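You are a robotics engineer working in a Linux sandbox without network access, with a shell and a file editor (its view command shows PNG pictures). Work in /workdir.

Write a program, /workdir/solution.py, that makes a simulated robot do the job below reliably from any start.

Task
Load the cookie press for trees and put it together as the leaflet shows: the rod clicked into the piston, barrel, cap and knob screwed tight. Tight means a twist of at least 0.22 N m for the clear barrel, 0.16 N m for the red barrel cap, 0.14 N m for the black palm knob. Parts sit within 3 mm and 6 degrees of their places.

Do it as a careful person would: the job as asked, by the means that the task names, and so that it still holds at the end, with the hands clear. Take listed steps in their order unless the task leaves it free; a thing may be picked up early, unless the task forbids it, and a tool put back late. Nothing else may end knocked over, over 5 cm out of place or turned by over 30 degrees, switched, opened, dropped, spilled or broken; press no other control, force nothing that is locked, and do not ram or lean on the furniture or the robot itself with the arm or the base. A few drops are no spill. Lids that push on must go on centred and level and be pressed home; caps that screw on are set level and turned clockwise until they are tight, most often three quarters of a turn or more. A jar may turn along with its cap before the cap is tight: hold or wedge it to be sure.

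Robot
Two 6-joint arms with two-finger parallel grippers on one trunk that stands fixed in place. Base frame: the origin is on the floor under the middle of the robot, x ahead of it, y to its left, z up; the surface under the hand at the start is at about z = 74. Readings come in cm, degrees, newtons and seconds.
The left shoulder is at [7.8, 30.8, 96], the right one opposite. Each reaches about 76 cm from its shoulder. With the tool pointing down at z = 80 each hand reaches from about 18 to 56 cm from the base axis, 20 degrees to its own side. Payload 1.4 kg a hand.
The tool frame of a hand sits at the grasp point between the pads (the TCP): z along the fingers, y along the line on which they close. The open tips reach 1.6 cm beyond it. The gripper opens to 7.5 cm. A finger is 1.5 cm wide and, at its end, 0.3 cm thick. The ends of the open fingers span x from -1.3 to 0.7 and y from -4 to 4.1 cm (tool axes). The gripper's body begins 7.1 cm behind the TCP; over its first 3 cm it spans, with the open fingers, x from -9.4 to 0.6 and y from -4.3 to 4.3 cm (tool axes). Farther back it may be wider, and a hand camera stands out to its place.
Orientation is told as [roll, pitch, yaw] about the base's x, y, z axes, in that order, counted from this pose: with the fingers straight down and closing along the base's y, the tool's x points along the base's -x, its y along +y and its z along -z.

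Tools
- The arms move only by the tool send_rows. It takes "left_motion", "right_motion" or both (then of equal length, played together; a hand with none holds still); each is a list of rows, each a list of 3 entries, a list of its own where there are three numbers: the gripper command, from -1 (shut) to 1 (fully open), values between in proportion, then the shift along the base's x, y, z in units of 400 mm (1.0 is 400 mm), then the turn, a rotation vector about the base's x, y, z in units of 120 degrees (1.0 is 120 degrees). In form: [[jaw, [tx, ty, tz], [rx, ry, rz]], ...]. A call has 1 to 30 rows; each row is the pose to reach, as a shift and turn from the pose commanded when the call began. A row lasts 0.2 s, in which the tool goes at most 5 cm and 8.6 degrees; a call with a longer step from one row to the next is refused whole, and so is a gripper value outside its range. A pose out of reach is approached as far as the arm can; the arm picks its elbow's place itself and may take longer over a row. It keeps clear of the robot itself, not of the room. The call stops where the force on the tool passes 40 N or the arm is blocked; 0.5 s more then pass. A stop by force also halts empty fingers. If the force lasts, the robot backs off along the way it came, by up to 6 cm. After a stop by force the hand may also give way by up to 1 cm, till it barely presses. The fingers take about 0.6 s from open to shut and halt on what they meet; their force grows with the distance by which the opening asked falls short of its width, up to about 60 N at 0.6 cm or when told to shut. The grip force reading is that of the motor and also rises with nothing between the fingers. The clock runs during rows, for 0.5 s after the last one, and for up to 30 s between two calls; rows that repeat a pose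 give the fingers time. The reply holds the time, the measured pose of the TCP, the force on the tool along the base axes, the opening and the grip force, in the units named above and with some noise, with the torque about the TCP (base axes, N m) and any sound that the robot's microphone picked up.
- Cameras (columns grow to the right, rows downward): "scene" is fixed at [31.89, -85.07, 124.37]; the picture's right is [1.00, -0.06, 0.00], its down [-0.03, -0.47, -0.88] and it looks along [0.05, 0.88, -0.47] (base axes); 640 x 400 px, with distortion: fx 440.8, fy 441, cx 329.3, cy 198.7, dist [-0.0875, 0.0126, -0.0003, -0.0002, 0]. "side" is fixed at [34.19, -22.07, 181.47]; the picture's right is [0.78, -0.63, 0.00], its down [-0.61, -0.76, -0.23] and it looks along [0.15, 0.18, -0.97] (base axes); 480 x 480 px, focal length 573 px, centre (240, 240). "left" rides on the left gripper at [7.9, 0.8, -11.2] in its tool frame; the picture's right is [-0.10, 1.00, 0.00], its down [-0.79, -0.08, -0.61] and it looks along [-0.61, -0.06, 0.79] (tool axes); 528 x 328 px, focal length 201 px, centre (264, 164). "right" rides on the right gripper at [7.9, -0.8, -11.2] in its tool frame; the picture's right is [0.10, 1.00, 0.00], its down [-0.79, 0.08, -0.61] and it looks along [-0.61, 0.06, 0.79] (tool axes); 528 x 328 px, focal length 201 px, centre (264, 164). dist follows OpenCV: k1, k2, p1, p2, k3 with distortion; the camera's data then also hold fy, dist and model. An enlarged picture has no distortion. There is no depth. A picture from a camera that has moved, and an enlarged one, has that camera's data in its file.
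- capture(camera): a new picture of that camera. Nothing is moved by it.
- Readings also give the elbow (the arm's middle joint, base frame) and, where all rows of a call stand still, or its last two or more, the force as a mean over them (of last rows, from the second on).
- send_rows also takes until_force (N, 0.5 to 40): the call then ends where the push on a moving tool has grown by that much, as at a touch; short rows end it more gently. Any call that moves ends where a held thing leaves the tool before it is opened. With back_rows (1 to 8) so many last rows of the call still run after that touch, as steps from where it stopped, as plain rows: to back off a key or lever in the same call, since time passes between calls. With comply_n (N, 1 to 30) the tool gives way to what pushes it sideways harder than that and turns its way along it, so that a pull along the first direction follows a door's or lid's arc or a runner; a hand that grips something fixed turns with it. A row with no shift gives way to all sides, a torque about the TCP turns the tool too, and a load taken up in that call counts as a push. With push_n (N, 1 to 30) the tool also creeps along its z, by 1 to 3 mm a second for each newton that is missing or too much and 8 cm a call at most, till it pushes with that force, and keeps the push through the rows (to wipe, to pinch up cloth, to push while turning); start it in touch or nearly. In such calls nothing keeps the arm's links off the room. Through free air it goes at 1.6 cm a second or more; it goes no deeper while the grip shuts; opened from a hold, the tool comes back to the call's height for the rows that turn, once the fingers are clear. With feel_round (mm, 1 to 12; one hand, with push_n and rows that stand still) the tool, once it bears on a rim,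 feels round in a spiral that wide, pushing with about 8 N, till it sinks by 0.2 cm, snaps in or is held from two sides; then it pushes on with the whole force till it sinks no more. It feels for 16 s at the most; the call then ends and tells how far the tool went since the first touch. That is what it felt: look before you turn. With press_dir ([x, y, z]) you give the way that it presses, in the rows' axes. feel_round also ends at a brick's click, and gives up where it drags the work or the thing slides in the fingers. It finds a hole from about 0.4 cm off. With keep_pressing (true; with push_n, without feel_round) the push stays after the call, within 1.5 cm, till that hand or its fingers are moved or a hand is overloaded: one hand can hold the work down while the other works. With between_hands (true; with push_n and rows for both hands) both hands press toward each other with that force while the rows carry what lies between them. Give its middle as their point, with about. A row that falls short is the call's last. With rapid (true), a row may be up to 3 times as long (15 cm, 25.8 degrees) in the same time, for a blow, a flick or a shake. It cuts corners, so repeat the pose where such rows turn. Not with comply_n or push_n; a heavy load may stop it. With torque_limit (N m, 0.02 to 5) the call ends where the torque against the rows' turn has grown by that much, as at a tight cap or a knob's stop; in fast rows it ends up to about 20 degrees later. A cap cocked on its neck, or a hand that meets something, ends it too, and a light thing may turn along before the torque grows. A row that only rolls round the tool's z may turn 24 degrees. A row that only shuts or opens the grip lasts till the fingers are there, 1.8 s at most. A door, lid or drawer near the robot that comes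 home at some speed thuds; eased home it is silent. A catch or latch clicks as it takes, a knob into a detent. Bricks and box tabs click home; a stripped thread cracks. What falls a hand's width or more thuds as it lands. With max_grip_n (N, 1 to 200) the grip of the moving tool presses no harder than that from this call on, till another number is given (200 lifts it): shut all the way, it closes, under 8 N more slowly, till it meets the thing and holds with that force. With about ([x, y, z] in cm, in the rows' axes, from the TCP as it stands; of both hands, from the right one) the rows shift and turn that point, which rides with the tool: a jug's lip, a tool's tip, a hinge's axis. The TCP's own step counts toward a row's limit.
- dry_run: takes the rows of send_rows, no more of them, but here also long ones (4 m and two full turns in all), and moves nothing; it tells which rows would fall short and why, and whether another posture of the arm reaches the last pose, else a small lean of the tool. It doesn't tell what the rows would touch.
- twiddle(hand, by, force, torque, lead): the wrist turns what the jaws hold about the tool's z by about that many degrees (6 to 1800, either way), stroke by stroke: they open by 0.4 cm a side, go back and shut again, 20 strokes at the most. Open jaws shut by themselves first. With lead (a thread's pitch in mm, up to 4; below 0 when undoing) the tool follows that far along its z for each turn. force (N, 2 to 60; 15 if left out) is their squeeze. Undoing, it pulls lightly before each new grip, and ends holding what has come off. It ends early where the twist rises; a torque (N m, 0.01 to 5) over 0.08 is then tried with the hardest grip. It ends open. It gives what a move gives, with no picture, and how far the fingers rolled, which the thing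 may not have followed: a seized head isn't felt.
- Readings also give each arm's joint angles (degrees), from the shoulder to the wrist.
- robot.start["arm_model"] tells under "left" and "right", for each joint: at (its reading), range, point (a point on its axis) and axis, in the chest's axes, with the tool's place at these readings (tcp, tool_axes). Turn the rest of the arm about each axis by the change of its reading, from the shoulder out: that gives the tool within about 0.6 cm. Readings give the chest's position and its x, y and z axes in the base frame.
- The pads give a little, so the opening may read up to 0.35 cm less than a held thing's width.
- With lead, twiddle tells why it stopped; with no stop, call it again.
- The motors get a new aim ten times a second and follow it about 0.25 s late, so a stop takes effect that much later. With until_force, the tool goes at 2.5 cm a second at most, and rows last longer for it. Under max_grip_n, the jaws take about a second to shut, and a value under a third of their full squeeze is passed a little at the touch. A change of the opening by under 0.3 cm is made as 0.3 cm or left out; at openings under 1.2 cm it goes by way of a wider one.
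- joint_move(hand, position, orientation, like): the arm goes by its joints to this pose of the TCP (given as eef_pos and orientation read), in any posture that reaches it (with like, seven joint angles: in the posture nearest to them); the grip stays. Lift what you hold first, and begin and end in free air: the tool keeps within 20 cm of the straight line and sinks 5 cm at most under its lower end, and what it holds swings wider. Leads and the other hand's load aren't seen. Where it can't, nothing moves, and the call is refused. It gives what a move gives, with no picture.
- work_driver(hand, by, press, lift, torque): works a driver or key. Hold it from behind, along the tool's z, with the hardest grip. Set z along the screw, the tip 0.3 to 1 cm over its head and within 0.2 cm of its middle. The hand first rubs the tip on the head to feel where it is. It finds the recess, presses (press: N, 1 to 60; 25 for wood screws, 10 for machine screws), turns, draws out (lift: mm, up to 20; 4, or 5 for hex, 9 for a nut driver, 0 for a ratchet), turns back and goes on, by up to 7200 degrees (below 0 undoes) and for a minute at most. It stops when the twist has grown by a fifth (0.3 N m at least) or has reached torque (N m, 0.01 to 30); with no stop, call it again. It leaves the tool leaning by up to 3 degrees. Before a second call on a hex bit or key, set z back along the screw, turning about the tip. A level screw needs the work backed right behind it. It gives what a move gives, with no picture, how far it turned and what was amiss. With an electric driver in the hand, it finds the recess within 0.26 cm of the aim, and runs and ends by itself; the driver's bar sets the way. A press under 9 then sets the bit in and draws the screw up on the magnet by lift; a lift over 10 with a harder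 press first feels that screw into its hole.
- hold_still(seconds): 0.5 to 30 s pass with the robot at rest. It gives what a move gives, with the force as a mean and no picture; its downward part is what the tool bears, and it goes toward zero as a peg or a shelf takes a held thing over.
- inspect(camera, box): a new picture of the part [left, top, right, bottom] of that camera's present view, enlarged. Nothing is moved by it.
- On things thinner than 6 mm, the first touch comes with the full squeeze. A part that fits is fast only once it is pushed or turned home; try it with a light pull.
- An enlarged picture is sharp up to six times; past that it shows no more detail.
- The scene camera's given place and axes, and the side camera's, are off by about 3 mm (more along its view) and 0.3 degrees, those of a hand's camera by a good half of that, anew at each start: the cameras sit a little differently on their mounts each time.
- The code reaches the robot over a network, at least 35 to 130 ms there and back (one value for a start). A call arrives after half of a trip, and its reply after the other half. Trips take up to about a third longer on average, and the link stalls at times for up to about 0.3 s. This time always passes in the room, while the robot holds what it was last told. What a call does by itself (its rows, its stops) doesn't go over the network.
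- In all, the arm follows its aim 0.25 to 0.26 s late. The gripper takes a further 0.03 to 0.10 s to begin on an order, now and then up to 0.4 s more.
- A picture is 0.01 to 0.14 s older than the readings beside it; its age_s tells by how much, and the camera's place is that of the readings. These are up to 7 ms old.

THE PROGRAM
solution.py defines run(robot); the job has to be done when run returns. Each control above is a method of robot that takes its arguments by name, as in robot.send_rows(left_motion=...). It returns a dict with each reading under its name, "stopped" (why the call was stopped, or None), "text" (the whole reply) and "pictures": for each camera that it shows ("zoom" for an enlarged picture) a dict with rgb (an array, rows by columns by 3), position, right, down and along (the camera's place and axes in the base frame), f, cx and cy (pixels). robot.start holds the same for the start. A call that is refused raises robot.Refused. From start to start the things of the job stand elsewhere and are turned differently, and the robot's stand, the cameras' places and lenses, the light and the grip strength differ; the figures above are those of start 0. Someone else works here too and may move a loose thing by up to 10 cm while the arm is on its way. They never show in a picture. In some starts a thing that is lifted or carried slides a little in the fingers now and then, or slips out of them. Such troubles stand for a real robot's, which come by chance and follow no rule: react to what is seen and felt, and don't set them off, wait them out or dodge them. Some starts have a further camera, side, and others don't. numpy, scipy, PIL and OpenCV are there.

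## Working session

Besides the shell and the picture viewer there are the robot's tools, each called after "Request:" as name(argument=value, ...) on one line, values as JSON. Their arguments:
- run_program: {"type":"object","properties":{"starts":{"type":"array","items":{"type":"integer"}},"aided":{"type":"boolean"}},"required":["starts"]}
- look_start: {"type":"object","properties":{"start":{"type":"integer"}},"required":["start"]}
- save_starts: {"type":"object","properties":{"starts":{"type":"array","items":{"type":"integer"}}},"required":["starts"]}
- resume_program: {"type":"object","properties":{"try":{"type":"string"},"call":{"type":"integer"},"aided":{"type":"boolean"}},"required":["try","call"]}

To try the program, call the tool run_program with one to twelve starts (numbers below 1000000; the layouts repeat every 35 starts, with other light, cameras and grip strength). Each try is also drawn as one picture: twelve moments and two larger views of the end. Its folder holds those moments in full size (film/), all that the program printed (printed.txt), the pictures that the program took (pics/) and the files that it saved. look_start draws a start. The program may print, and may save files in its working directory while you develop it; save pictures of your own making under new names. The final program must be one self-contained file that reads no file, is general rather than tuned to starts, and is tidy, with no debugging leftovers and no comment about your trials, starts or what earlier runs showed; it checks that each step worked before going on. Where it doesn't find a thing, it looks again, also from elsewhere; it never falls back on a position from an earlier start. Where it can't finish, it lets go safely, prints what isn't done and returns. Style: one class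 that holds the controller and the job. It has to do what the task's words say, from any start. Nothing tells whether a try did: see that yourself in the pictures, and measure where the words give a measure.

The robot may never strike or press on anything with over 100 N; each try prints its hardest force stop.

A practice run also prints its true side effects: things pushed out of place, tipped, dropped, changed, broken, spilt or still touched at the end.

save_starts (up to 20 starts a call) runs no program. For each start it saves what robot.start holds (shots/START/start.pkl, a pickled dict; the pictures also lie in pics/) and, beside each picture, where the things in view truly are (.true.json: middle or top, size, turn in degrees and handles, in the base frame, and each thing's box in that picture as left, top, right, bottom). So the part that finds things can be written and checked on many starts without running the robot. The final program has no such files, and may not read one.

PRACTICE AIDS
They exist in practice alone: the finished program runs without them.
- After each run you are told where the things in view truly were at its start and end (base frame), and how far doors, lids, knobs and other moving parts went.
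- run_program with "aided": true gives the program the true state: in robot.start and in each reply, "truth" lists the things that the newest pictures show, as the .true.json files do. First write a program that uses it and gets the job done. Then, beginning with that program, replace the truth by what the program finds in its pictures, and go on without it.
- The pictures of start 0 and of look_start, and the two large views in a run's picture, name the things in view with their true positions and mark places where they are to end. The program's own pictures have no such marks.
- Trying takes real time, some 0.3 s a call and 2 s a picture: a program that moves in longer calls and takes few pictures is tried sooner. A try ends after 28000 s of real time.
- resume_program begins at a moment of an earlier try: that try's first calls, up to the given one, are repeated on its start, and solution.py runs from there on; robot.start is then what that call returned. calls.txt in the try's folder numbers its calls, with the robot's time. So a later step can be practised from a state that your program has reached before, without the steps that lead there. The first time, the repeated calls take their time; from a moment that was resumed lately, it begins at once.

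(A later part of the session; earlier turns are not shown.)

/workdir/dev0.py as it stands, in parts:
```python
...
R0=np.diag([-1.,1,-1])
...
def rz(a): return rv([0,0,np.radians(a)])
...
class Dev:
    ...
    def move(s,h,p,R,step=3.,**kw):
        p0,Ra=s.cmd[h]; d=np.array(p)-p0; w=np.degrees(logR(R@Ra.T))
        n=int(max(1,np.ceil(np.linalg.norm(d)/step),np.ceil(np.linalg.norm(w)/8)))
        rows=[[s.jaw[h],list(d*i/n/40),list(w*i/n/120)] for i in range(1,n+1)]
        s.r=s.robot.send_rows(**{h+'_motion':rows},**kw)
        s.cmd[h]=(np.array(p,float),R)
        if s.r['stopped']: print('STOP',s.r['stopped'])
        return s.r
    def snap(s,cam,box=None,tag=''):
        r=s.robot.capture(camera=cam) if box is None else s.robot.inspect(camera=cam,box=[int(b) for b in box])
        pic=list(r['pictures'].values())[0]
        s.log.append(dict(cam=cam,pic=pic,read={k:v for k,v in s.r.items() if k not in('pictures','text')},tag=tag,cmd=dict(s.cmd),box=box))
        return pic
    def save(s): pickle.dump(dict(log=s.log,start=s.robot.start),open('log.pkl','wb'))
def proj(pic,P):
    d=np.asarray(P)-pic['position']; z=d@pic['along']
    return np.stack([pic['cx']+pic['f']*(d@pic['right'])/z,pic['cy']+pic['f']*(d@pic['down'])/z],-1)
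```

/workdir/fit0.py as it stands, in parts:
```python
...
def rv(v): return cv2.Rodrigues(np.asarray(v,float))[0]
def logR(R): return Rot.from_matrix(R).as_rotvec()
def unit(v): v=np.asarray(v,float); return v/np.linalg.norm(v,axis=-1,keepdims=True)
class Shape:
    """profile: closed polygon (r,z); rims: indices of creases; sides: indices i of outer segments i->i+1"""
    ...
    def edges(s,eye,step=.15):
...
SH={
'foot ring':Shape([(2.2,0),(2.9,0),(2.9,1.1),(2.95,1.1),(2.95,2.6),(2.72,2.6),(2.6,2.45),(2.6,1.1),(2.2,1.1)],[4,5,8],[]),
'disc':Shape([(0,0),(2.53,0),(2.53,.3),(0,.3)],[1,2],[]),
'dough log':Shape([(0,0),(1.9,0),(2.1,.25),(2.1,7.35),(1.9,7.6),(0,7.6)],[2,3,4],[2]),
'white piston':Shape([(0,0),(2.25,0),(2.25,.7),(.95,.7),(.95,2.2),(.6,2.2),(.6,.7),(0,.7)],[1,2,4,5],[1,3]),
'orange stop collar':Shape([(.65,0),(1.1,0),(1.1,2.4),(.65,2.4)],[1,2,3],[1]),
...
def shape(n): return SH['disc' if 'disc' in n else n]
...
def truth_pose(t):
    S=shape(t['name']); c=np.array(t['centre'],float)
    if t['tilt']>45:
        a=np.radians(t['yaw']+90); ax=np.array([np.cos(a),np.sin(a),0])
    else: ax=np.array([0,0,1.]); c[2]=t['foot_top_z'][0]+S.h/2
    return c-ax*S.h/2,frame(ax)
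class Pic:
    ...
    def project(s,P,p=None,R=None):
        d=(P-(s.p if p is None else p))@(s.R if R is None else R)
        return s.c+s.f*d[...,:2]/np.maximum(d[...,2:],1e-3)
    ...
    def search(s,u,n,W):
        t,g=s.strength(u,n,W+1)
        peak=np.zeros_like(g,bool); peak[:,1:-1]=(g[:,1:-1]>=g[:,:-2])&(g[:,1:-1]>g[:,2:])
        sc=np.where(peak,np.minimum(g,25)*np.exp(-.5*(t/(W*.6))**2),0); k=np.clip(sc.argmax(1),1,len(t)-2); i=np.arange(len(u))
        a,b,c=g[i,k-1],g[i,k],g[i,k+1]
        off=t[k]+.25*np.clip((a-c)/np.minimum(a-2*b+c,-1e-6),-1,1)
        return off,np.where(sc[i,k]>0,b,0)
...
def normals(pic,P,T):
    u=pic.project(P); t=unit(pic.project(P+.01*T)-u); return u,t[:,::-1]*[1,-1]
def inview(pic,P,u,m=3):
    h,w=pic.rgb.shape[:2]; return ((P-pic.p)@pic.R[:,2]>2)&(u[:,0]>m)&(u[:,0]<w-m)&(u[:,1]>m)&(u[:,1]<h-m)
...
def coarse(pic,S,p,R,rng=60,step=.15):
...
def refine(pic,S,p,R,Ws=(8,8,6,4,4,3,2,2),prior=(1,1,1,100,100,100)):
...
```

View /workdir/v/a.png

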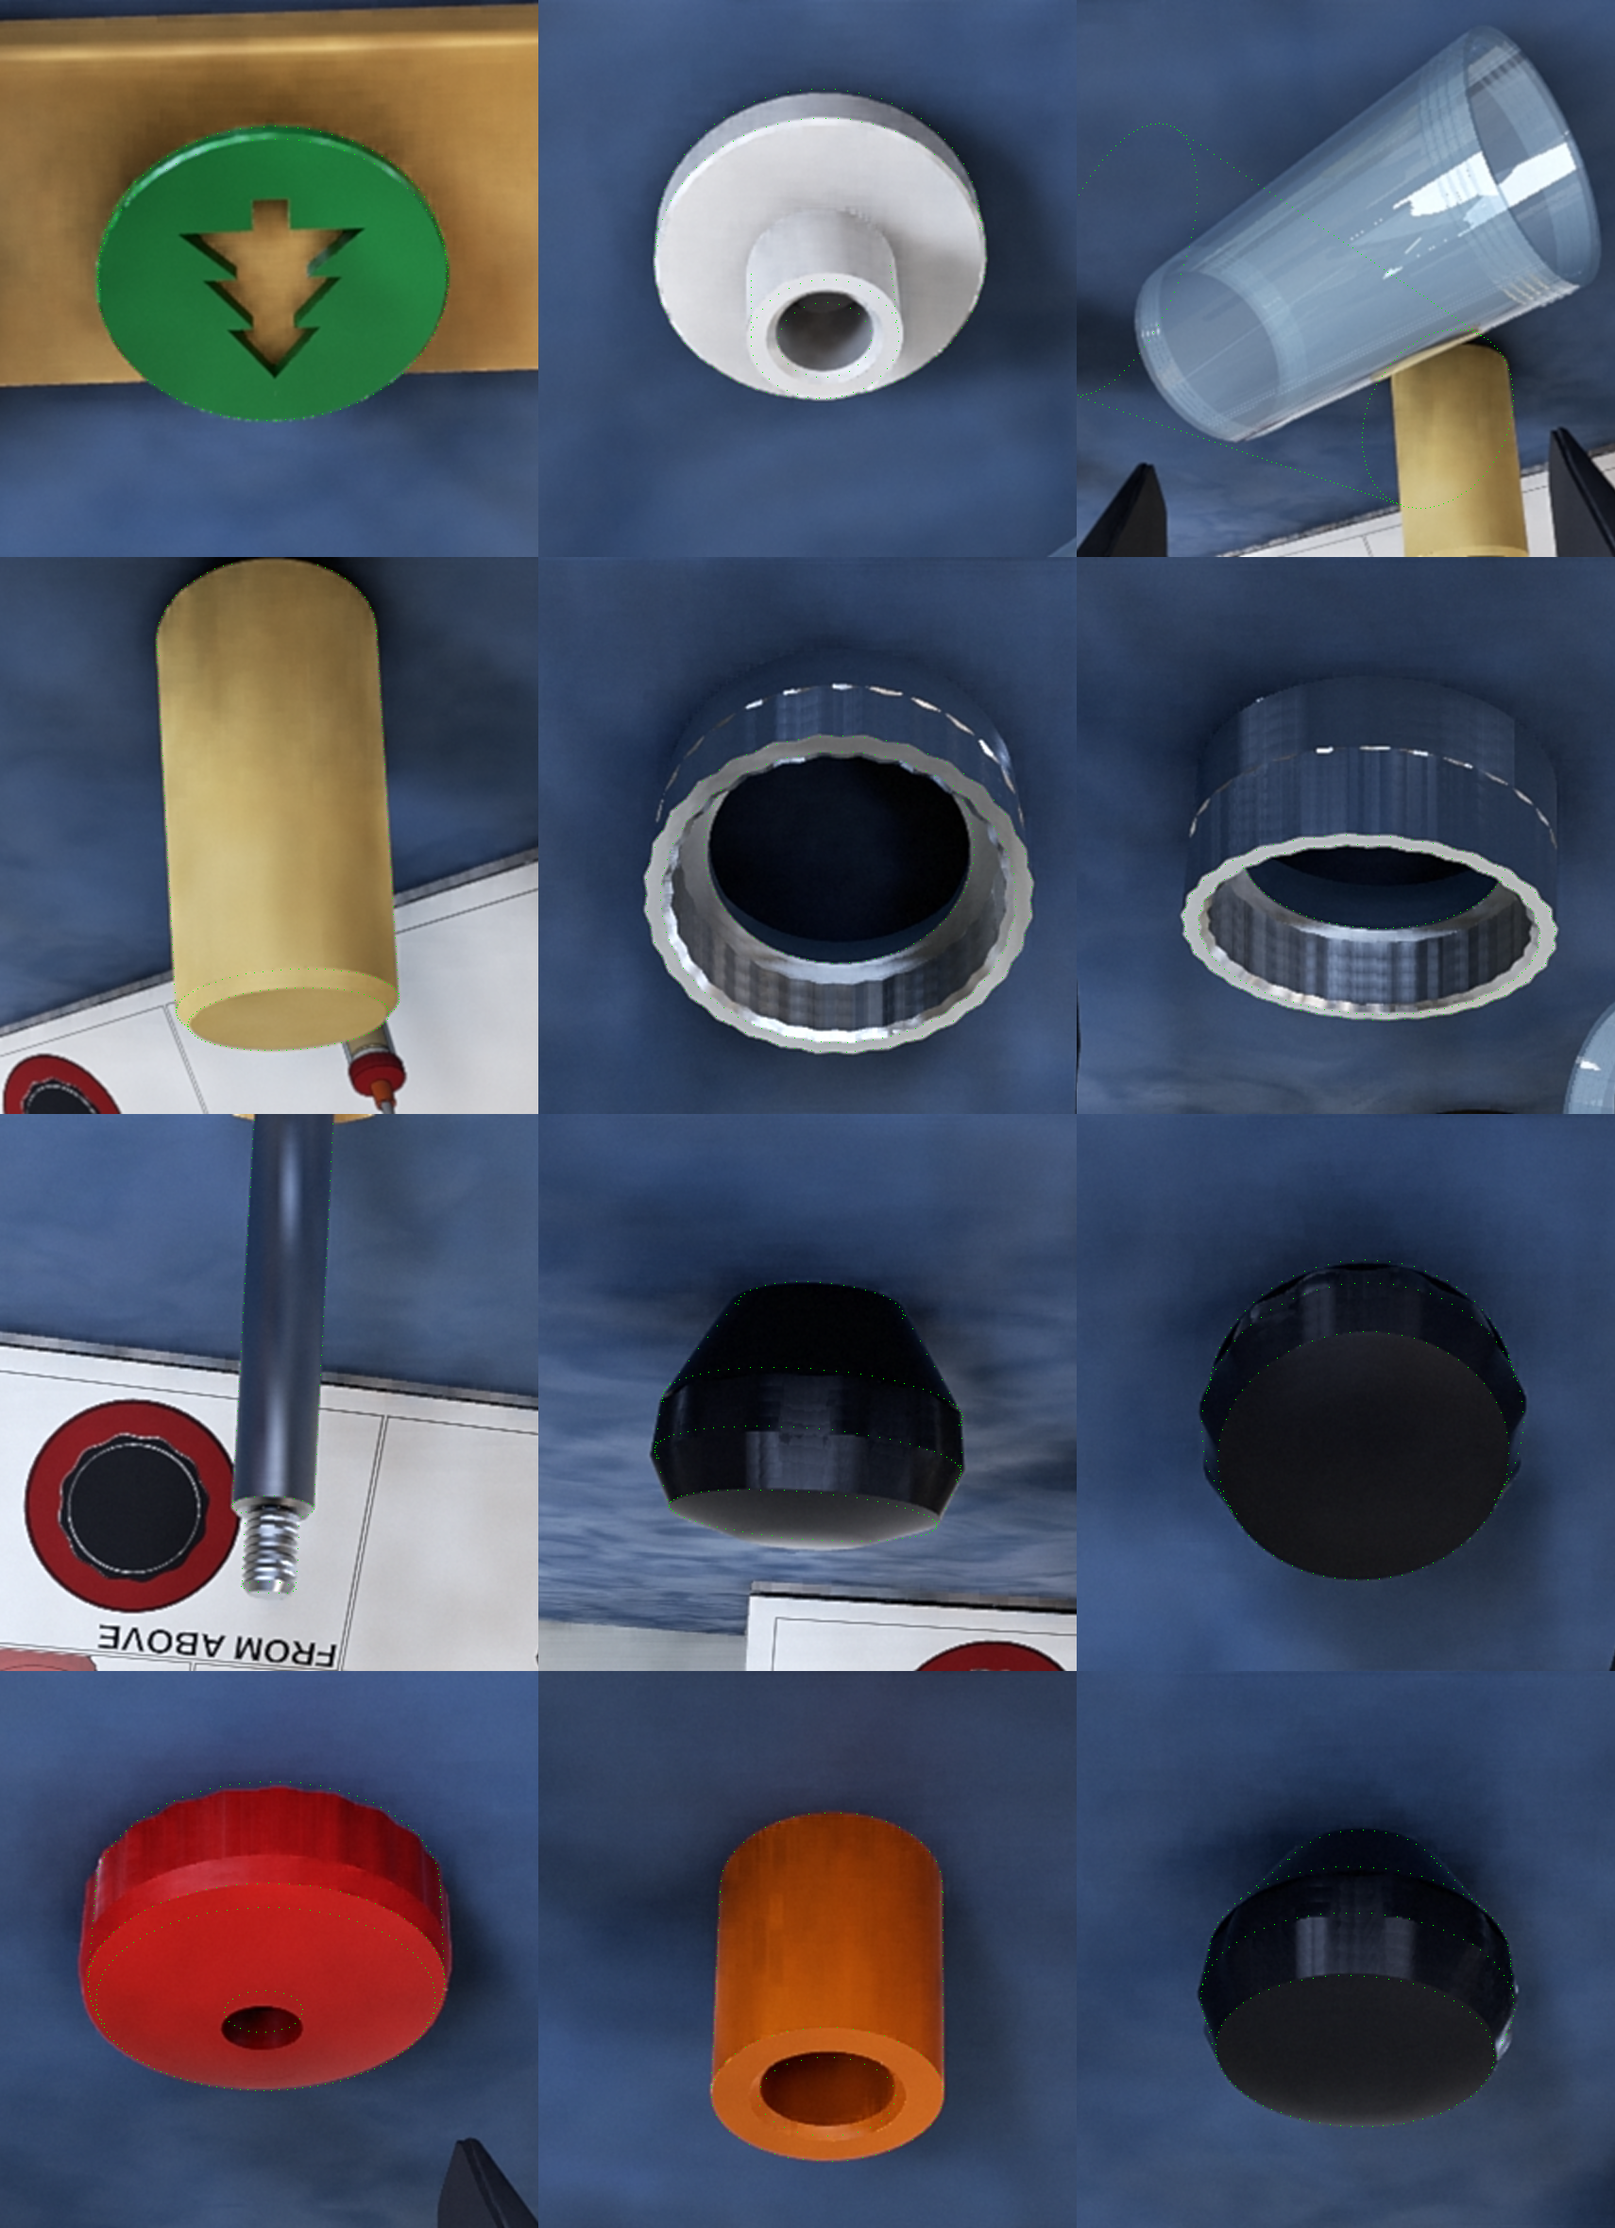

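```bash
cd /workdir; sed -i "s/a=np.radians(t\['yaw'\]+90)/a=np.radians(t['yaw'])/" fit0.py; cat > solution.py <<'E'
import sys; sys.path.insert(0,'/workdir')
from dev0 import *
def run(robot):
    D=Dev(robot)
    T={t['name']:t for t in robot.start['truth']}
    D.move('left',[20,55,100],rz(50)@R0,step=4); D.move('right',[20,-55,100],rz(-50)@R0,step=4)
    for cam,w,h in (('side',40,40),('scene',53,33)):
        pic=robot.start['pictures'][cam]; H,W=pic['rgb'].shape[:2]
        D.snap(cam,tag='full')
        for n in T:
            if n in('leaflet',): continue
            u=proj(pic,np.array(T[n]['centre']))
            if w<u[0]<W-w and h<u[1]<H-h: D.snap(cam,[u[0]-w,u[1]-h,u[0]+w,u[1]+h],n)
    D.save()
E
cat > kin0.py <<'E'
import numpy as np,pickle
from fit0 import rv,logR,unit
from scipy.optimize import least_squares
from dev0 import ori2R
J=[0,1,3,4,5,6]
def fk(m,q):
    R=np.eye(3);t=np.zeros(3);A=[];P=[]
    for k,j in enumerate(J):
        a=unit(m['axis'][j]);p=np.array(m['point'][j])+[0,0,96]
        A.append(R@a);P.append(R@p+t)
        Q=rv(a*np.radians(q[k]-m['at'][j])); t=R@(p-Q@p)+t; R=R@Q
    return R@(np.array(m['tcp'])+[0,0,96])+t,R@np.array(m['tool_axes']).T,np.array(A),np.array(P)
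def grav(p,R,A,P):
    c=[(P[1]+P[2])/2,(P[2]+P[3])/2,P[4],p-R[:,2]*12-R[:,0]*4.4]; m=[1.2,1.0,.5,.8]; first=[1,2,3,5]
    return np.array([sum(mm*9.8*np.cross((cc-P[j])/100,[0,0,-1])@A[j] for cc,mm,f in zip(c,m,first) if f>=j) for j in range(6)])
if __name__=='__main__':
  D=pickle.load(open('cal0.pkl','rb'))
  np.set_printoptions(precision=2,suppress=True,linewidth=170)
  for s in D:
    for h in('left','right'):
        m=D[s]['model'][h]; res=[r for r in D[s]['res'] if r['cam']==h and r['inl']>.45 and r['n']>300]
        rows=[]
        for r in res:
            q=np.array(r['read'][h+'_joint angles'])[J]; p,R,A,P=fk(m,q); pr=np.array(r['read'][h+'_eef_pos'])
            rows.append((r,A,P,grav(p,R,A,P),R,p-pr))
        if s==0: print('fk err',np.abs([x[-1] for x in rows]).max(0))
        def resid(x,w=True,sag=1):
            out=[]
            for r,A,P,g,R,_ in rows:
                dq=np.radians(x[:6]+sag*x[12:18]*g)
                w_=A.T@dq+R@np.radians(x[9:12]); t=sum(np.cross(A[j],r['p0']-P[j])*dq[j] for j in range(6))+R@x[6:9]+x[18:21]
                e=np.r_[r['p']-r['p0']-t,logR(r['R']@(rv(w_)@r['R0']).T)]
                if w:
                    C=np.linalg.inv(r['H'])*.5+np.diag([.1]*3+[.004]*3)**2; out.append(np.linalg.solve(np.linalg.cholesky(C),e))
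                else: out.append(e*[1,1,1,57.3,57.3,57.3])
            return np.r_[np.concatenate(out),x[:6]/3,x[6:9]/.15,x[9:12]/.2,x[12:18]/2,x[18:21]/.3] if w else np.array(out)
        for sag in(0,1):
            o=least_squares(resid,np.zeros(21),loss='soft_l1',kwargs=dict(sag=sag)); x=o.x; e=resid(x,False,sag)
            print(s,h,len(rows),'cost %.0f'%o.cost,'off',x[:6],'cam',x[6:12],'sag',x[12:18],'base',x[18:],'\n       mad',np.median(abs(e),0)*1.48)
E
python3 kin0.py
```

```text
fk err [0.07 0.06 0.07]
0 left 44 cost 196 off [ 0.52 -0.3  -0.36 -1.4   1.74  2.97] cam [ 0.18  0.03  0.07  0.11 -0.03 -0.02] sag [ 0.  0.  0.  0. -0. -0.] base [-0.91  0.17 -0.55] 
       mad [0.14 0.19 0.29 0.33 0.27 0.18]
0 left 44 cost 188 off [ 0.67 -1.44 -0.94 -1.27  1.84  3.12] cam [ 0.14  0.06  0.19  0.2  -0.03 -0.03] sag [0.   0.09 0.16 0.39 0.05 0.01] base [-0.76  0.17 -0.66] 
       mad [0.13 0.16 0.25 0.34 0.35 0.18]
fk err [0.05 0.04 0.06]
0 right 44 cost 153 off [ 0.52  0.07  1.12 -0.4   1.58  2.36] cam [ 0.23 -0.12 -0.48 -0.26 -0.15  0.04] sag [-0. -0.  0.  0.  0. -0.] base [ 0.42 -0.04  0.03] 
       mad [0.18 0.12 0.23 0.28 0.52 0.13]
0 right 44 cost 148 off [ 0.46 -0.6   0.36 -0.3   1.58  2.31] cam [ 0.21 -0.12 -0.37 -0.26 -0.14  0.04] sag [ 0.    0.06  0.17  0.22  0.92 -0.  ] base [0.45 0.02 0.01] 
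       mad [0.19 0.12 0.26 0.23 0.51 0.13]
13 left 42 cost 136 off [-0.21  0.15 -0.68  4.04 -0.83  3.79] cam [ 0.01 -0.14  0.03  0.03 -0.21  0.03] sag [ 0.  0. -0. -0. -0.  0.] base [ 1.14  0.59 -0.43] 
       mad [0.09 0.14 0.17 0.32 0.24 0.18]
13 left 42 cost 121 off [-0.12 -0.93  0.4   4.04 -0.79  3.89] cam [ 0.   -0.12  0.16  0.07 -0.26  0.03] sag [ 0.    0.08 -0.23  0.97  1.3  -0.01] base [ 1.29  0.55 -0.58] 
       mad [0.09 0.1  0.14 0.39 0.29 0.14]
13 right 44 cost 125 off [-0.83  0.28  0.69  0.37 -2.54  0.69] cam [ 0.24 -0.1  -0.59 -0.38 -0.18  0.03] sag [-0.  0. -0.  0.  0.  0.] base [ 0.39 -0.22 -0.07] 
       mad [0.11 0.12 0.1  0.32 0.4  0.25]
13 right 44 cost 101 off [-0.87 -1.39 -2.49  0.9  -2.52  0.63] cam [ 0.19 -0.09 -0.45 -0.37 -0.14  0.03] sag [-0.    0.14  0.7  -0.27  0.44  0.02] base [ 0.51 -0.11 -0.17] 
       mad [0.08 0.14 0.13 0.33 0.23 0.26]
18 left 44 cost 69 off [ 0.47 -0.09  0.25 -0.68  1.78 -1.16] cam [ 0.03 -0.06 -0.26 -0.03  0.08  0.03] sag [-0.  0.  0. -0. -0.  0.] base [-0.08 -0.35 -0.06] 
       mad [0.1  0.09 0.12 0.15 0.22 0.16]
18 left 44 cost 53 off [ 0.58 -1.03  1.1  -0.73  1.85 -1.05] cam [ 0.02 -0.04 -0.13  0.04  0.04  0.02] sag [ 0.    0.07 -0.18  0.83  1.23  0.  ] base [ 0.04 -0.35 -0.16] 
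       mad [0.09 0.05 0.1  0.11 0.11 0.15]
18 right 37 cost 59 off [ 0.27  0.06  0.35 -1.32  0.38  2.08] cam [ 0.16  0.1  -0.4   0.21  0.1  -0.03] sag [ 0. -0.  0. -0. -0.  0.] base [-0.36 -0.17  0.16] 
       mad [0.08 0.08 0.12 0.18 0.2  0.12]
18 right 37 cost 47 off [ 0.25 -0.83  0.1  -1.31  0.44  2.04] cam [ 0.15  0.1  -0.23  0.16  0.1  -0.03] sag [-0.    0.07  0.05  0.7   1.79  0.  ] base [-0.31 -0.1   0.12] 
       mad [0.1  0.06 0.1  0.11 0.18 0.12]
```

Request:
run_program(starts=[35,36,37,39,40,41], aided=true)

```text
start 35: the program ran to its end; ended at 8 s after 28 calls; force stops 0; side effects: none; picture: runs/007_start35/film.png
truly, at the start (base frame, cm): foot ring middle [47.3, -2.7, 75.3], turned -17.0 degrees; green tree disc middle [39.0, 31.0, 76.3], turned -90.0 degrees; dough log middle [58.7, 9.8, 77.8], turned 96.0 degrees; white piston middle [39.5, 10.5, 75.1], turned 33.0 degrees; orange stop collar middle [33.0, -26.9, 75.2], turned 61.0 degrees; clear barrel middle [48.3, 10.8, 76.6], turned 106.0 degrees; steel rod middle [55.0, -12.0, 80.1], turned -90.0 degrees; red barrel cap middle [46.9, -37.3, 75.0], turned -166.0 degrees; black palm knob middle [49.4, -21.6, 75.4], turned 46.0 degrees; yellow star disc middle [39.0, 39.5, 76.3], turned -90.0 degrees; pink heart disc middle [39.0, 22.5, 76.3], turned -90.0 degrees; white coaster middle [54.0, 35.0, 74.3], turned -90.0 degrees
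truly, at the end (base frame, cm): foot ring middle [47.3, -2.7, 75.3], turned -17.0 degrees; green tree disc middle [39.0, 31.0, 76.3], turned -90.0 degrees; dough log middle [58.7, 9.8, 77.8], turned 96.0 degrees; white piston middle [39.5, 10.5, 75.1], turned 33.0 degrees; orange stop collar middle [33.0, -26.9, 75.2], turned 61.0 degrees; clear barrel middle [48.3, 10.8, 76.6], turned 106.0 degrees; steel rod middle [55.0, -12.0, 80.1], turned -90.0 degrees; red barrel cap middle [46.9, -37.3, 75.0], turned -166.0 degrees; black palm knob middle [49.4, -21.6, 75.4], turned 46.0 degrees; yellow star disc middle [39.0, 39.5, 76.3], turned -90.0 degrees; pink heart disc middle [39.0, 22.5, 76.3], turned -90.0 degrees

start 36: the program ran to its end; ended at 8 s after 27 calls; force stops 0; side effects: none; picture: runs/007_start36/film.png
truly, at the start (base frame, cm): foot ring middle [42.3, -8.4, 75.3], turned 22.0 degrees; green tree disc middle [34.0, 26.0, 76.3], turned -90.0 degrees; dough log middle [54.6, 11.9, 77.8], turned 69.0 degrees; white piston middle [33.0, 1.6, 75.1], turned 140.0 degrees; orange stop collar middle [45.1, -22.1, 75.2], turned -52.0 degrees; clear barrel middle [45.5, 12.9, 76.6], turned 66.0 degrees; steel rod middle [50.0, -17.0, 80.1], turned -90.0 degrees; red barrel cap middle [30.2, -39.8, 75.0], turned -98.0 degrees; black palm knob middle [36.1, -24.6, 75.4], turned 138.0 degrees; pink heart disc middle [34.0, 17.5, 76.3], turned -90.0 degrees; yellow star disc middle [34.0, 34.5, 76.3], turned -90.0 degrees; white coaster middle [49.0, 30.0, 74.3], turned -90.0 degrees
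truly, at the end (base frame, cm): foot ring middle [42.3, -8.4, 75.3], turned 22.0 degrees; green tree disc middle [34.0, 26.0, 76.3], turned -90.0 degrees; dough log middle [54.6, 11.9, 77.8], turned 69.0 degrees; white piston middle [33.0, 1.6, 75.1], turned 140.0 degrees; orange stop collar middle [45.1, -22.1, 75.2], turned -52.0 degrees; clear barrel middle [45.5, 12.9, 76.6], turned 66.0 degrees; steel rod middle [50.0, -17.0, 80.1], turned -90.0 degrees; red barrel cap middle [30.2, -39.8, 75.0], turned -98.0 degrees; black palm knob middle [36.1, -24.6, 75.4], turned 138.0 degrees; yellow star disc middle [34.0, 34.5, 76.3], turned -90.0 degrees

start 37: the program ran to its end; ended at 6 s after 28 calls; force stops 0; side effects: none; picture: runs/007_start37/film.png
truly, at the start (base frame, cm): foot ring middle [47.3, -17.6, 75.3], turned -151.0 degrees; green tree disc middle [33.6, 15.4, 76.3], turned -88.0 degrees; dough log middle [56.4, -14.3, 77.8], turned 121.0 degrees; white piston middle [34.2, -23.7, 75.1], turned 160.0 degrees; orange stop collar middle [46.1, -7.4, 75.2], turned 62.0 degrees; clear barrel middle [39.4, 0.6, 76.6], turned -14.0 degrees; steel rod middle [50.0, -27.0, 80.1], turned -90.0 degrees; red barrel cap middle [45.9, -46.8, 75.0], turned 8.0 degrees; black palm knob middle [36.0, -50.5, 75.4], turned 64.0 degrees; yellow star disc middle [34.0, 24.5, 76.3], turned -90.0 degrees; white coaster middle [49.0, 20.0, 74.3], turned -90.0 degrees; pink heart disc middle [34.0, 7.5, 76.3], turned -90.0 degrees
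truly, at the end (base frame, cm): foot ring middle [47.3, -17.6, 75.3], turned -151.0 degrees; green tree disc middle [33.6, 15.4, 76.3], turned -88.0 degrees; dough log middle [56.4, -14.3, 77.8], turned 121.0 degrees; white piston middle [34.2, -23.7, 75.1], turned 160.0 degrees; orange stop collar middle [46.1, -7.4, 75.2], turned 62.0 degrees; clear barrel middle [39.4, 0.6, 76.6], turned -14.0 degrees; steel rod middle [50.0, -27.0, 80.1], turned -90.0 degrees; red barrel cap middle [45.9, -46.8, 75.0], turned 8.0 degrees; black palm knob middle [36.0, -50.5, 75.4], turned 64.0 degrees; yellow star disc middle [34.0, 24.5, 76.3], turned -90.0 degrees

start 39: the program ran to its end; ended at 8 s after 28 calls; force stops 0; side effects: none; picture: runs/007_start39/film.png
truly, at the start (base frame, cm): foot ring middle [25.3, 6.4, 75.3], turned -177.0 degrees; green tree disc middle [34.0, 26.0, 76.3], turned -90.0 degrees; dough log middle [50.2, 41.3, 77.8], turned 143.0 degrees; white piston middle [47.0, 5.5, 75.1], turned -89.0 degrees; orange stop collar middle [55.5, -3.8, 75.2], turned 49.0 degrees; clear barrel middle [36.6, 3.8, 76.6], turned 31.0 degrees; steel rod middle [50.0, -17.0, 80.1], turned -90.0 degrees; red barrel cap middle [30.5, -14.0, 75.0], turned -170.0 degrees; black palm knob middle [57.0, -19.5, 75.4], turned 90.0 degrees; pink heart disc middle [34.0, 17.5, 76.3], turned -90.0 degrees; yellow star disc middle [34.0, 34.5, 76.3], turned -90.0 degrees; white coaster middle [49.0, 30.0, 74.3], turned -90.0 degrees
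truly, at the end (base frame, cm): foot ring middle [25.3, 6.4, 75.3], turned -177.0 degrees; green tree disc middle [34.0, 26.0, 76.3], turned -90.0 degrees; dough log middle [50.2, 41.3, 77.8], turned 143.0 degrees; white piston middle [47.0, 5.5, 75.1], turned -89.0 degrees; orange stop collar middle [55.5, -3.8, 75.2], turned 49.0 degrees; clear barrel middle [36.6, 3.8, 76.6], turned 31.0 degrees; steel rod middle [50.0, -17.0, 80.1], turned -90.0 degrees; red barrel cap middle [30.5, -14.0, 75.0], turned -170.0 degrees; black palm knob middle [57.0, -19.5, 75.4], turned 90.0 degrees; yellow star disc middle [34.0, 34.5, 76.3], turned -90.0 degrees

start 40: the program ran to its end; ended at 9 s after 27 calls; force stops 0; side effects: none; picture: runs/007_start40/film.png
truly, at the start (base frame, cm): foot ring middle [30.5, -13.5, 75.3], turned -171.0 degrees; green tree disc middle [34.0, 26.0, 76.3], turned -90.0 degrees; dough log middle [25.5, 4.9, 77.8], turned 73.0 degrees; white piston middle [27.1, -23.6, 75.1], turned 139.0 degrees; orange stop collar middle [47.0, -10.2, 75.2], turned -66.0 degrees; clear barrel middle [47.0, 3.9, 76.6], turned 77.0 degrees; steel rod middle [50.0, -17.0, 80.1], turned -90.0 degrees; red barrel cap middle [40.9, -25.4, 75.0], turned 87.0 degrees; black palm knob middle [29.8, -31.8, 75.4], turned -60.0 degrees; pink heart disc middle [34.0, 17.5, 76.3], turned -90.0 degrees; yellow star disc middle [34.0, 34.5, 76.3], turned -90.0 degrees; white coaster middle [49.0, 30.0, 74.3], turned -90.0 degrees
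truly, at the end (base frame, cm): foot ring middle [30.5, -13.5, 75.3], turned -171.0 degrees; green tree disc middle [34.0, 26.0, 76.3], turned -90.0 degrees; dough log middle [25.5, 4.9, 77.8], turned 73.0 degrees; white piston middle [27.1, -23.6, 75.1], turned 139.0 degrees; orange stop collar middle [47.0, -10.2, 75.2], turned -66.0 degrees; clear barrel middle [47.0, 3.9, 76.6], turned 77.0 degrees; steel rod middle [50.0, -17.0, 80.1], turned -90.0 degrees; red barrel cap middle [40.9, -25.4, 75.0], turned 87.0 degrees; black palm knob middle [29.8, -31.8, 75.4], turned -60.0 degrees; yellow star disc middle [34.0, 34.5, 76.3], turned -90.0 degrees

start 41: the program ran to its end; ended at 8 s after 26 calls; force stops 0; side effects: none; picture: runs/007_start41/film.png
truly, at the start (base frame, cm): foot ring middle [59.3, 27.4, 75.3], turned -153.0 degrees; green tree disc middle [39.0, 41.0, 76.3], turned -90.0 degrees; dough log middle [43.0, 21.3, 77.8], turned 4.0 degrees; white piston middle [53.9, 13.3, 75.1], turned 140.0 degrees; orange stop collar middle [56.9, -8.4, 75.2], turned -94.0 degrees; clear barrel middle [31.2, 39.7, 76.6], turned -76.0 degrees; steel rod middle [55.0, -2.0, 80.1], turned -90.0 degrees; red barrel cap middle [34.6, -9.1, 75.0], turned -12.0 degrees; black palm knob middle [51.5, -15.6, 75.4], turned -66.0 degrees; pink heart disc middle [39.0, 32.5, 76.3], turned -90.0 degrees; yellow star disc middle [39.0, 49.5, 76.3], turned -90.0 degrees
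truly, at the end (base frame, cm): foot ring middle [59.3, 27.4, 75.3], turned -153.0 degrees; green tree disc middle [39.0, 41.0, 76.3], turned -90.0 degrees; dough log middle [43.0, 21.3, 77.8], turned 4.0 degrees; white piston middle [53.9, 13.3, 75.1], turned 140.0 degrees; orange stop collar middle [56.9, -8.4, 75.2], turned -94.0 degrees; clear barrel middle [31.2, 39.7, 76.6], turned -76.0 degrees; steel rod middle [55.0, -2.0, 80.1], turned -90.0 degrees; red barrel cap middle [34.6, -9.1, 75.0], turned -12.0 degrees; black palm knob middle [51.5, -15.6, 75.4], turned -66.0 degrees; yellow star disc middle [39.0, 49.5, 76.3], turned -90.0 degrees; pink heart disc middle [39.0, 32.5, 76.3], turned -90.0 degrees; white coaster middle [54.0, 45.0, 74.3], turned -90.0 degrees
```

```bash
cd /workdir
cat > prof1.py <<'E'
import pickle,sys,glob,numpy as np,cv2
from fit0 import *
import fit0
SH['white piston']=Shape([(0,0),(2.2,0),(2.25,.1),(2.25,.7),(2.15,.8),(1.,.8),(1.,2.2),(.6,2.1),(.6,.7),(0,.7)],[2,3,6,7],[2,5])
SH['red barrel cap']=Shape([(2.6,0),(2.95,0),(2.95,1.5),(2.85,1.95),(.65,2.1),(.65,1.4),(2.6,1.4)],[1,3,4],[1])
d=pickle.load(open('runs/006_start0/log.pkl','rb')); T={t['name']:t for t in d['start']['truth']}
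maps={}
def hough(pic,S,p,R,acc):
    rs=np.arange(.2,S.r+.3,.01); zs=np.arange(-.3,S.h+.3,.01 if S.h<4 else .02)
    a=np.linspace(0,2*np.pi,120,endpoint=False); c,s_=np.cos(a),np.sin(a)
    gx=cv2.Sobel(pic.img,cv2.CV_32F,1,0)/8; gy=cv2.Sobel(pic.img,cv2.CV_32F,0,1)/8
    H=np.zeros((len(zs),len(rs)))
    for i,z in enumerate(zs):
        P=np.stack([rs[:,None]*c,rs[:,None]*s_,z+0*rs[:,None]*c],-1)@R.T+p; Tn=np.stack([-s_,c,0*a],-1)@R.T
        u=pic.project(P); t=unit(pic.project(P+.01*Tn)-u); u=u.astype(np.float32)
        X=cv2.remap(gx,u[...,0],u[...,1],1);Y=cv2.remap(gy,u[...,0],u[...,1],1)
        H[i]=np.minimum(np.linalg.norm(X*t[...,1:]-Y*t[...,:1],axis=2),6).mean(1)
    return rs,zs,H
for e in d['log']:
    if e['box'] is None or e['cam']=='scene': continue
    n=e['tag']; pic=Pic(e['pic']); S=shape(n); p,R=truth_pose(T[n])
    dR=rv(np.radians([-.7,-2.5,2.8] if e['cam']=='left' else [-.7,.3,-2.1])); tcp=np.array(e['read'][e['cam']+'_eef_pos'])
    pic.p=tcp+dR@(pic.p-tcp); pic.R=dR@pic.R
    p=coarse(pic,S,p,R); p,R,I,off,g=refine(pic,S,p,R,prior=(1,1,1,1e5,1e5,1e5))
    rs,zs,H=hough(pic,S,p,R,None); maps.setdefault(n,[]).append((rs,zs,H))
for n,L in maps.items():
    rs,zs,_=L[0]; H=np.mean([x[2] for x in L],0)
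    mx=ndimage.maximum_filter(H,9); pk=np.argwhere(H==mx); pk=sorted(pk,key=lambda k:-H[tuple(k)])[:14]
    print(n,' '.join('(%.2f,%.2f)%.1f'%(rs[j],zs[i],H[i,j]) for i,j in pk))
# radii from fixed cameras
out={}
for f in sorted(glob.glob('runs/007*/log.pkl')):
    d=pickle.load(open(f,'rb')); T={t['name']:t for t in d['start']['truth']}
    for e in d['log']:
        n=e['tag']
        if n=='full': continue
        pic=Pic(e['pic']); S=shape(n); p,R=truth_pose(T[n]); mid=p+R[:,2]*S.h/2; d0=np.linalg.norm(mid-pic.p)
        p=coarse(pic,S,p,R,40); p,R,I,off,g=refine(pic,S,p,R,prior=(.01,.01,.01,1e6,1e6,1e6))
        if ((abs(off)<1)&(g>3)).mean()>.4: out.setdefault((n if 'disc' not in n else 'disc',e['cam']),[]).append(d0/np.linalg.norm(p+R[:,2]*S.h/2-pic.p))
for k in sorted(out): print(k,np.round(np.median(out[k]),4),np.round(out[k],3)[:6])
E
python3 prof1.py
```

```text
green tree disc (2.58,0.18)6.0 (2.59,0.18)6.0 (2.57,0.19)6.0 (2.58,0.19)6.0 (2.59,0.19)6.0 (2.56,0.20)6.0 (2.57,0.20)6.0 (2.58,0.20)6.0 (2.59,0.20)6.0 (2.55,0.21)6.0 (2.56,0.21)6.0 (2.57,0.21)6.0 (2.58,0.21)6.0 (2.59,0.21)6.0
white piston (2.24,0.65)6.0 (2.23,0.66)6.0 (2.24,0.66)6.0 (2.23,0.67)6.0 (2.24,0.67)6.0 (2.26,0.67)6.0 (2.23,0.68)6.0 (2.26,0.68)6.0 (2.26,0.69)6.0 (2.26,0.70)6.0 (2.26,0.71)6.0 (2.26,0.72)6.0 (2.27,0.72)6.0 (2.26,0.73)6.0
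clear barrel (2.53,10.00)5.5 (2.51,-0.10)5.2 (2.40,9.98)5.0 (2.21,9.94)4.8 (1.73,10.08)4.4 (2.60,0.16)4.3 (2.09,10.08)4.2 (2.04,10.08)4.2 (0.84,10.12)4.2 (1.94,10.08)4.2 (0.89,10.12)4.2 (0.75,10.12)4.1 (0.58,10.12)4.1 (0.20,10.06)4.1
dough log (1.85,7.60)5.7 (0.20,6.96)4.5 (2.19,0.36)4.0 (2.29,7.42)3.9 (2.22,7.42)3.9 (2.07,7.48)3.7 (1.23,7.86)3.0 (1.31,7.84)3.0 (0.46,7.06)2.8 (2.20,7.74)2.8 (0.65,6.78)2.7 (0.63,7.12)2.6 (2.17,6.26)2.6 (0.80,7.18)2.5
foot ring (2.95,2.56)6.0 (2.96,2.56)6.0 (2.95,2.57)6.0 (2.96,2.57)6.0 (2.95,2.58)6.0 (2.96,2.58)6.0 (2.95,2.59)6.0 (2.96,2.59)6.0 (2.96,2.60)6.0 (2.98,2.60)6.0 (2.96,2.61)6.0 (2.97,2.61)6.0 (2.97,2.62)6.0 (2.99,2.62)6.0
steel rod (0.28,9.80)6.0 (0.29,9.80)6.0 (0.30,9.80)6.0 (0.31,9.80)6.0 (0.32,9.80)6.0 (0.33,9.80)6.0 (0.34,9.80)6.0 (0.35,9.80)6.0 (0.36,9.80)6.0 (0.37,9.80)6.0 (0.23,9.82)6.0 (0.24,9.82)6.0 (0.25,9.82)6.0 (0.26,9.82)6.0
black palm knob (1.80,2.70)5.8 (1.89,2.58)3.9 (2.05,1.43)3.7 (2.09,2.06)3.4 (2.07,1.55)3.3 (2.10,1.93)3.2 (2.09,1.75)3.0 (2.08,1.68)3.0 (1.16,0.07)2.9 (1.04,-0.04)2.8 (1.93,1.17)2.8 (1.93,1.24)2.8 (1.01,3.15)2.7 (1.84,1.19)2.7
red barrel cap (0.68,2.21)6.0 (0.67,2.22)6.0 (0.68,2.22)6.0 (0.65,2.23)6.0 (0.66,2.23)6.0 (0.67,2.23)6.0 (0.68,2.23)6.0 (0.66,2.24)6.0 (0.67,2.24)6.0 (0.68,2.24)6.0 (0.67,2.25)6.0 (0.68,2.25)6.0 (0.20,1.86)5.4 (0.27,1.94)4.7
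orange stop collar (0.62,2.28)6.0 (0.61,2.29)6.0 (0.62,2.29)6.0 (0.63,2.29)6.0 (0.61,2.30)6.0 (0.62,2.30)6.0 (0.63,2.30)6.0 (0.64,2.30)6.0 (0.65,2.30)6.0 (0.62,2.31)6.0 (0.63,2.31)6.0 (0.64,2.31)6.0 (0.65,2.31)6.0 (0.66,2.31)6.0
('black palm knob', 'scene') 0.9915 [0.992 0.999 0.979 0.992 0.983]
('black palm knob', 'side') 0.9986 [0.999 0.999 0.998 0.998 1.    0.991]
('clear barrel', 'scene') 1.0046 [1.005 0.936 0.998 1.01  1.005]
('clear barrel', 'side') 0.9997 [1.    0.97  1.001 0.999 1.003 0.997]
('disc', 'scene') 0.9881 [0.986 0.989 0.987 1.087 0.982 0.993]
('disc', 'side') 0.9954 [0.991 0.993 0.996 0.997 0.99  0.995]
('dough log', 'scene') 0.9985 [0.998 0.998 0.993 1.004 0.998]
('dough log', 'side') 0.9999 [1.    1.    0.999 1.    1.    0.995]
('foot ring', 'scene') 0.9987 [0.999 1.    0.997 1.009 0.999]
('foot ring', 'side') 1.0034 [1.003 1.004 1.003 1.004 0.999]
('orange stop collar', 'scene') 0.9984 [0.998 0.999 0.991 1.007 0.892]
('orange stop collar', 'side') 1.0038 [1.007 1.003 1.007 1.004 1.004 1.001]
('red barrel cap', 'scene') 0.9599 [1.009 0.977 0.901 0.943]
('red barrel cap', 'side') 1.0126 [1.014 1.011 1.014 1.012 1.013 1.01 ]
('steel rod', 'scene') 0.9942 [0.996 0.994 0.872 1.011 0.991]
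('steel rod', 'side') 1.0 [1.    0.999 1.003 1.    1.    0.993]
('white coaster', 'scene') 0.9746 [1.067 0.981 0.968 0.963]
('white coaster', 'side') 1.0045 [1.006 1.003 1.004 1.005 1.006]
('white piston', 'scene') 0.9897 [0.989 0.991 0.987 0.998 0.99 ]
('white piston', 'side') 0.9921 [0.994 0.893 0.994 0.992 0.992 0.988]
```

```bash
cd /workdir; cat > prof2.py <<'E'
import pickle,sys,glob,numpy as np,cv2
from fit0 import *
np.set_printoptions(precision=3,suppress=True,linewidth=170)
SH['white piston']=Shape([(0,0),(2.15,0),(2.23,.1),(2.23,.7),(2.15,.8),(1.,.8),(1.,2.2),(.75,2.2),(.6,2.05),(.6,.7),(0,.7)],[2,3,6,8],[2,5])
SH['red barrel cap']=Shape([(2.6,0),(2.98,0),(2.98,1.4),(2.87,1.9),(.67,2.1),(.67,1.4),(2.6,1.4)],[1,2,3,4],[1])
SH['orange stop collar']=Shape([(.62,0),(1.1,0),(1.1,2.4),(.75,2.4),(.62,2.28)],[1,2,4],[1])
SH['dough log']=Shape([(0,0),(1.85,0),(2.1,.25),(2.1,7.35),(1.85,7.6),(0,7.6)],[2,3,4],[2])
SH['clear barrel']=Shape([(2.3,0),(2.53,0),(2.53,10),(2.3,10)],[0,1,2,3],[1],clear=True)
SH['white coaster']=Shape([(0,0),(4.2,0.1),(4.2,.6),(4.1,.7),(0,.7)],[1,2],[])
data={}
for f in ['runs/006_start0/log.pkl']+sorted(glob.glob('runs/007*/log.pkl')):
    d=pickle.load(open(f,'rb')); T={t['name']:t for t in d['start']['truth']}
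    for e in d['log']:
        n=e['tag']
        if 'full' in n: continue
        pic=Pic(e['pic']); S=shape(n); p,R=truth_pose(T[n]); hand=e['cam'] in('left','right')
        if hand:
            dR=rv(np.radians([-.7,-2.5,2.8] if e['cam']=='left' else [-.7,.3,-2.1])); tcp=np.array(e['read'][e['cam']+'_eef_pos'])
            pic.p=tcp+dR@(pic.p-tcp); pic.R=dR@pic.R
        p0,R0=p,R
        p=coarse(pic,S,p,R,50); p,R,I,off,g=refine(pic,S,p,R,prior=(.01,.01,.01,1e5,1e5,1e5))
        if ((abs(off)<1.5)&(g>3)).mean()>.35 and np.linalg.norm(p-p0)<4: data.setdefault('disc' if 'disc' in n else n,[]).append([pic,p,R,p0,R0,hand])
for n,L in data.items():
    S=SH[n]; prof=S.profile.copy(); K=prof.size; prof0=prof.copy()
    for W in (5,5,4,4,3,3,2,2):
        S=Shape(prof,S.rims,S.sides,S.clear); N=K+6*len(L); H=np.zeros((N,N)); b=np.zeros(N); st={}
        for k,(pic,p,R,p0,R0,hand) in enumerate(L):
            Pl,Tl,I=S.edges((pic.p-p)@R,.06); P=Pl@R.T+p; u,nn=normals(pic,P,Tl@R.T); ok=inview(pic,P,u); Pl,P,u,nn,I=Pl[ok],P[ok],u[ok],nn[ok],I[ok]
            off,g=pic.search(u,nn,W); Jm=np.zeros((len(P),N))
            f=lambda Q:((pic.project(Q)-u)*nn).sum(1)/1e-4
            Jm[:,K+6*k:K+6*k+6]=np.stack([f((P-p)@rv(1e-4*x[3:]).T+p+1e-4*x[:3]) for x in np.eye(6)],1)
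            dr=f(P+1e-4*unit(Pl*[1,1,0])@R.T); dz=f(P+1e-4*R[:,2])
            for i in set(I):
                m=I==i; st.setdefault(int(i),[]).append(((abs(off)<1)&(g>3))[m].mean())
                if i<100: Jm[m,2*i]=dr[m]; Jm[m,2*i+1]=dz[m]
                else:
                    j=i-100; t=(Pl[m,2]-prof[j,1])/(prof[j+1,1]-prof[j,1]); Jm[m,2*j]=dr[m]*(1-t); Jm[m,2*j+2]=dr[m]*t
            w=np.clip(g/10,0,1)/(1+(off/(W*.3))**2)*.3
            H+=Jm.T@(Jm*w[:,None]); b+=Jm.T@(w*off)
            a=unit(p-pic.p); Hp=np.outer(a,a)/(.35 if hand else .5)**2+np.eye(3)*.01; i=K+6*k
            H[i:i+3,i:i+3]+=Hp; b[i:i+3]+=Hp@(p0-p); s=1/np.radians(1 if hand else .3)**2; H[i+3:i+6,i+3:i+6]+=np.eye(3)*s; b[i+3:i+6]+=s*logR(R0@R.T)
        pw=np.full(prof.shape,1/.15**2); pw[prof0[:,1]==S.h,1]=1e6; pw[prof0[:,1].argmax(),1]=1e6; pw[prof0[:,0]==0,0]=1e6
        H[:K,:K]+=np.diag(pw.ravel()); b[:K]+=(pw*(prof0-prof)).ravel()
        x=np.linalg.solve(H,b); prof=prof+x[:K].reshape(-1,2); prof[:,0]=np.maximum(prof[:,0],0)
        for k,l in enumerate(L): l[1]=l[1]+x[K+6*k:K+6*k+3]; l[2]=rv(x[K+6*k+3:K+6*k+6])@l[2]
    print(n,len(L),[tuple(np.round(v,3).tolist()) for v in prof],{i:round(float(np.mean(v)),2) for i,v in st.items()})
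E
python3 prof2.py
```

```text
disc 31 [(0.0, 0.0), (2.535, 0.11), (2.528, 0.3), (0.0, 0.3)] {1: 0.81, 2: 0.88}
white piston 12 [(0.0, 0.0), (2.15, 0.0), (2.23, 0.146), (2.232, 0.742), (2.15, 0.8), (0.995, 0.8), (1.005, 2.2), (0.75, 2.2), (0.622, 2.076), (0.6, 0.7), (0.0, 0.7)] {2: 0.98, 3: 0.95, 102: 1.0, 6: 0.93, 8: 0.91, 105: 0.85}
clear barrel 14 [(2.355, -0.009), (2.572, 0.018), (2.569, 10.0), (2.417, 10.022)] {0: 0.58, 1: 0.79, 2: 0.79, 3: 0.62, 101: 0.97}
dough log 12 [(0.0, 0.0), (1.85, 0.0), (2.103, 0.249), (2.1, 7.348), (1.846, 7.6), (0.0, 7.6)] {2: 0.98, 3: 0.9, 4: 0.92, 102: 1.0}
foot ring 14 [(2.2, 0.0), (2.9, 0.0), (2.9, 1.1), (2.95, 1.1), (2.971, 2.6), (2.7, 2.606), (2.6, 2.45), (2.6, 1.1), (2.126, 1.2)] {8: 0.93, 4: 0.93, 5: 0.87}
steel rod 12 [(0.0, 0.0), (0.597, 0.0), (0.6, 9.853), (0.389, 9.8), (0.399, 11.0), (0.0, 11.0)] {2: 0.88, 4: 0.65, 101: 0.79, 103: 0.73}
black palm knob 15 [(0.0, 0.0), (1.174, 0.001), (1.993, 1.319), (2.062, 1.979), (1.797, 2.617), (0.0, 2.9)] {1: 0.87, 2: 0.84, 3: 0.59, 4: 0.91, 101: 0.83, 102: 0.91, 103: 0.82}
red barrel cap 10 [(2.6, 0.0), (2.969, 0.008), (2.998, 1.199), (2.9, 1.601), (0.646, 2.1), (0.67, 1.4), (2.6, 1.4)] {1: 0.81, 2: 0.91, 3: 0.94, 4: 0.99, 101: 0.87}
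orange stop collar 11 [(0.62, 0.0), (1.103, 0.007), (1.106, 2.4), (0.75, 2.4), (0.635, 2.299)] {1: 0.95, 2: 0.97, 4: 0.91, 101: 0.95}
white coaster 9 [(0.0, 0.0), (4.183, 0.206), (4.203, 0.519), (4.1, 0.7), (0.0, 0.7)] {1: 0.91, 2: 0.85}
```

```bash
cd /workdir
cat > solution.py <<'E'
import sys; sys.path.insert(0,'/workdir')
from dev0 import *
def run(robot):
    D=Dev(robot)
    D.move('left',[20,55,100],rz(50)@R0,step=4)
    pic=robot.start['pictures']['scene']
    for yaw,jaw in ((-3,1),(87,1),(87,-.6),(-93,1)):
        D.jaw['right']=jaw
        D.move('right',[33,-30,90],rz(yaw)@R0,step=4)
        u=proj(pic,np.array([33,-30,100]))
        D.snap('scene',[u[0]-200,max(0,u[1]-125),u[0]+200,max(0,u[1]-125)+250]); D.snap('right')
    for jaw in (1,.6,.2,-.2,-.6,-1):
        D.jaw['right']=jaw
        D.move('right',[36,-35,80],rz(0)@R0,step=4); D.move('right',[36,-35,80],rz(0)@R0);D.snap('right',tag='jaw'); print(jaw,D.r['right_gripper_width'])
    D.save()
E
```

```text
(no output)
```

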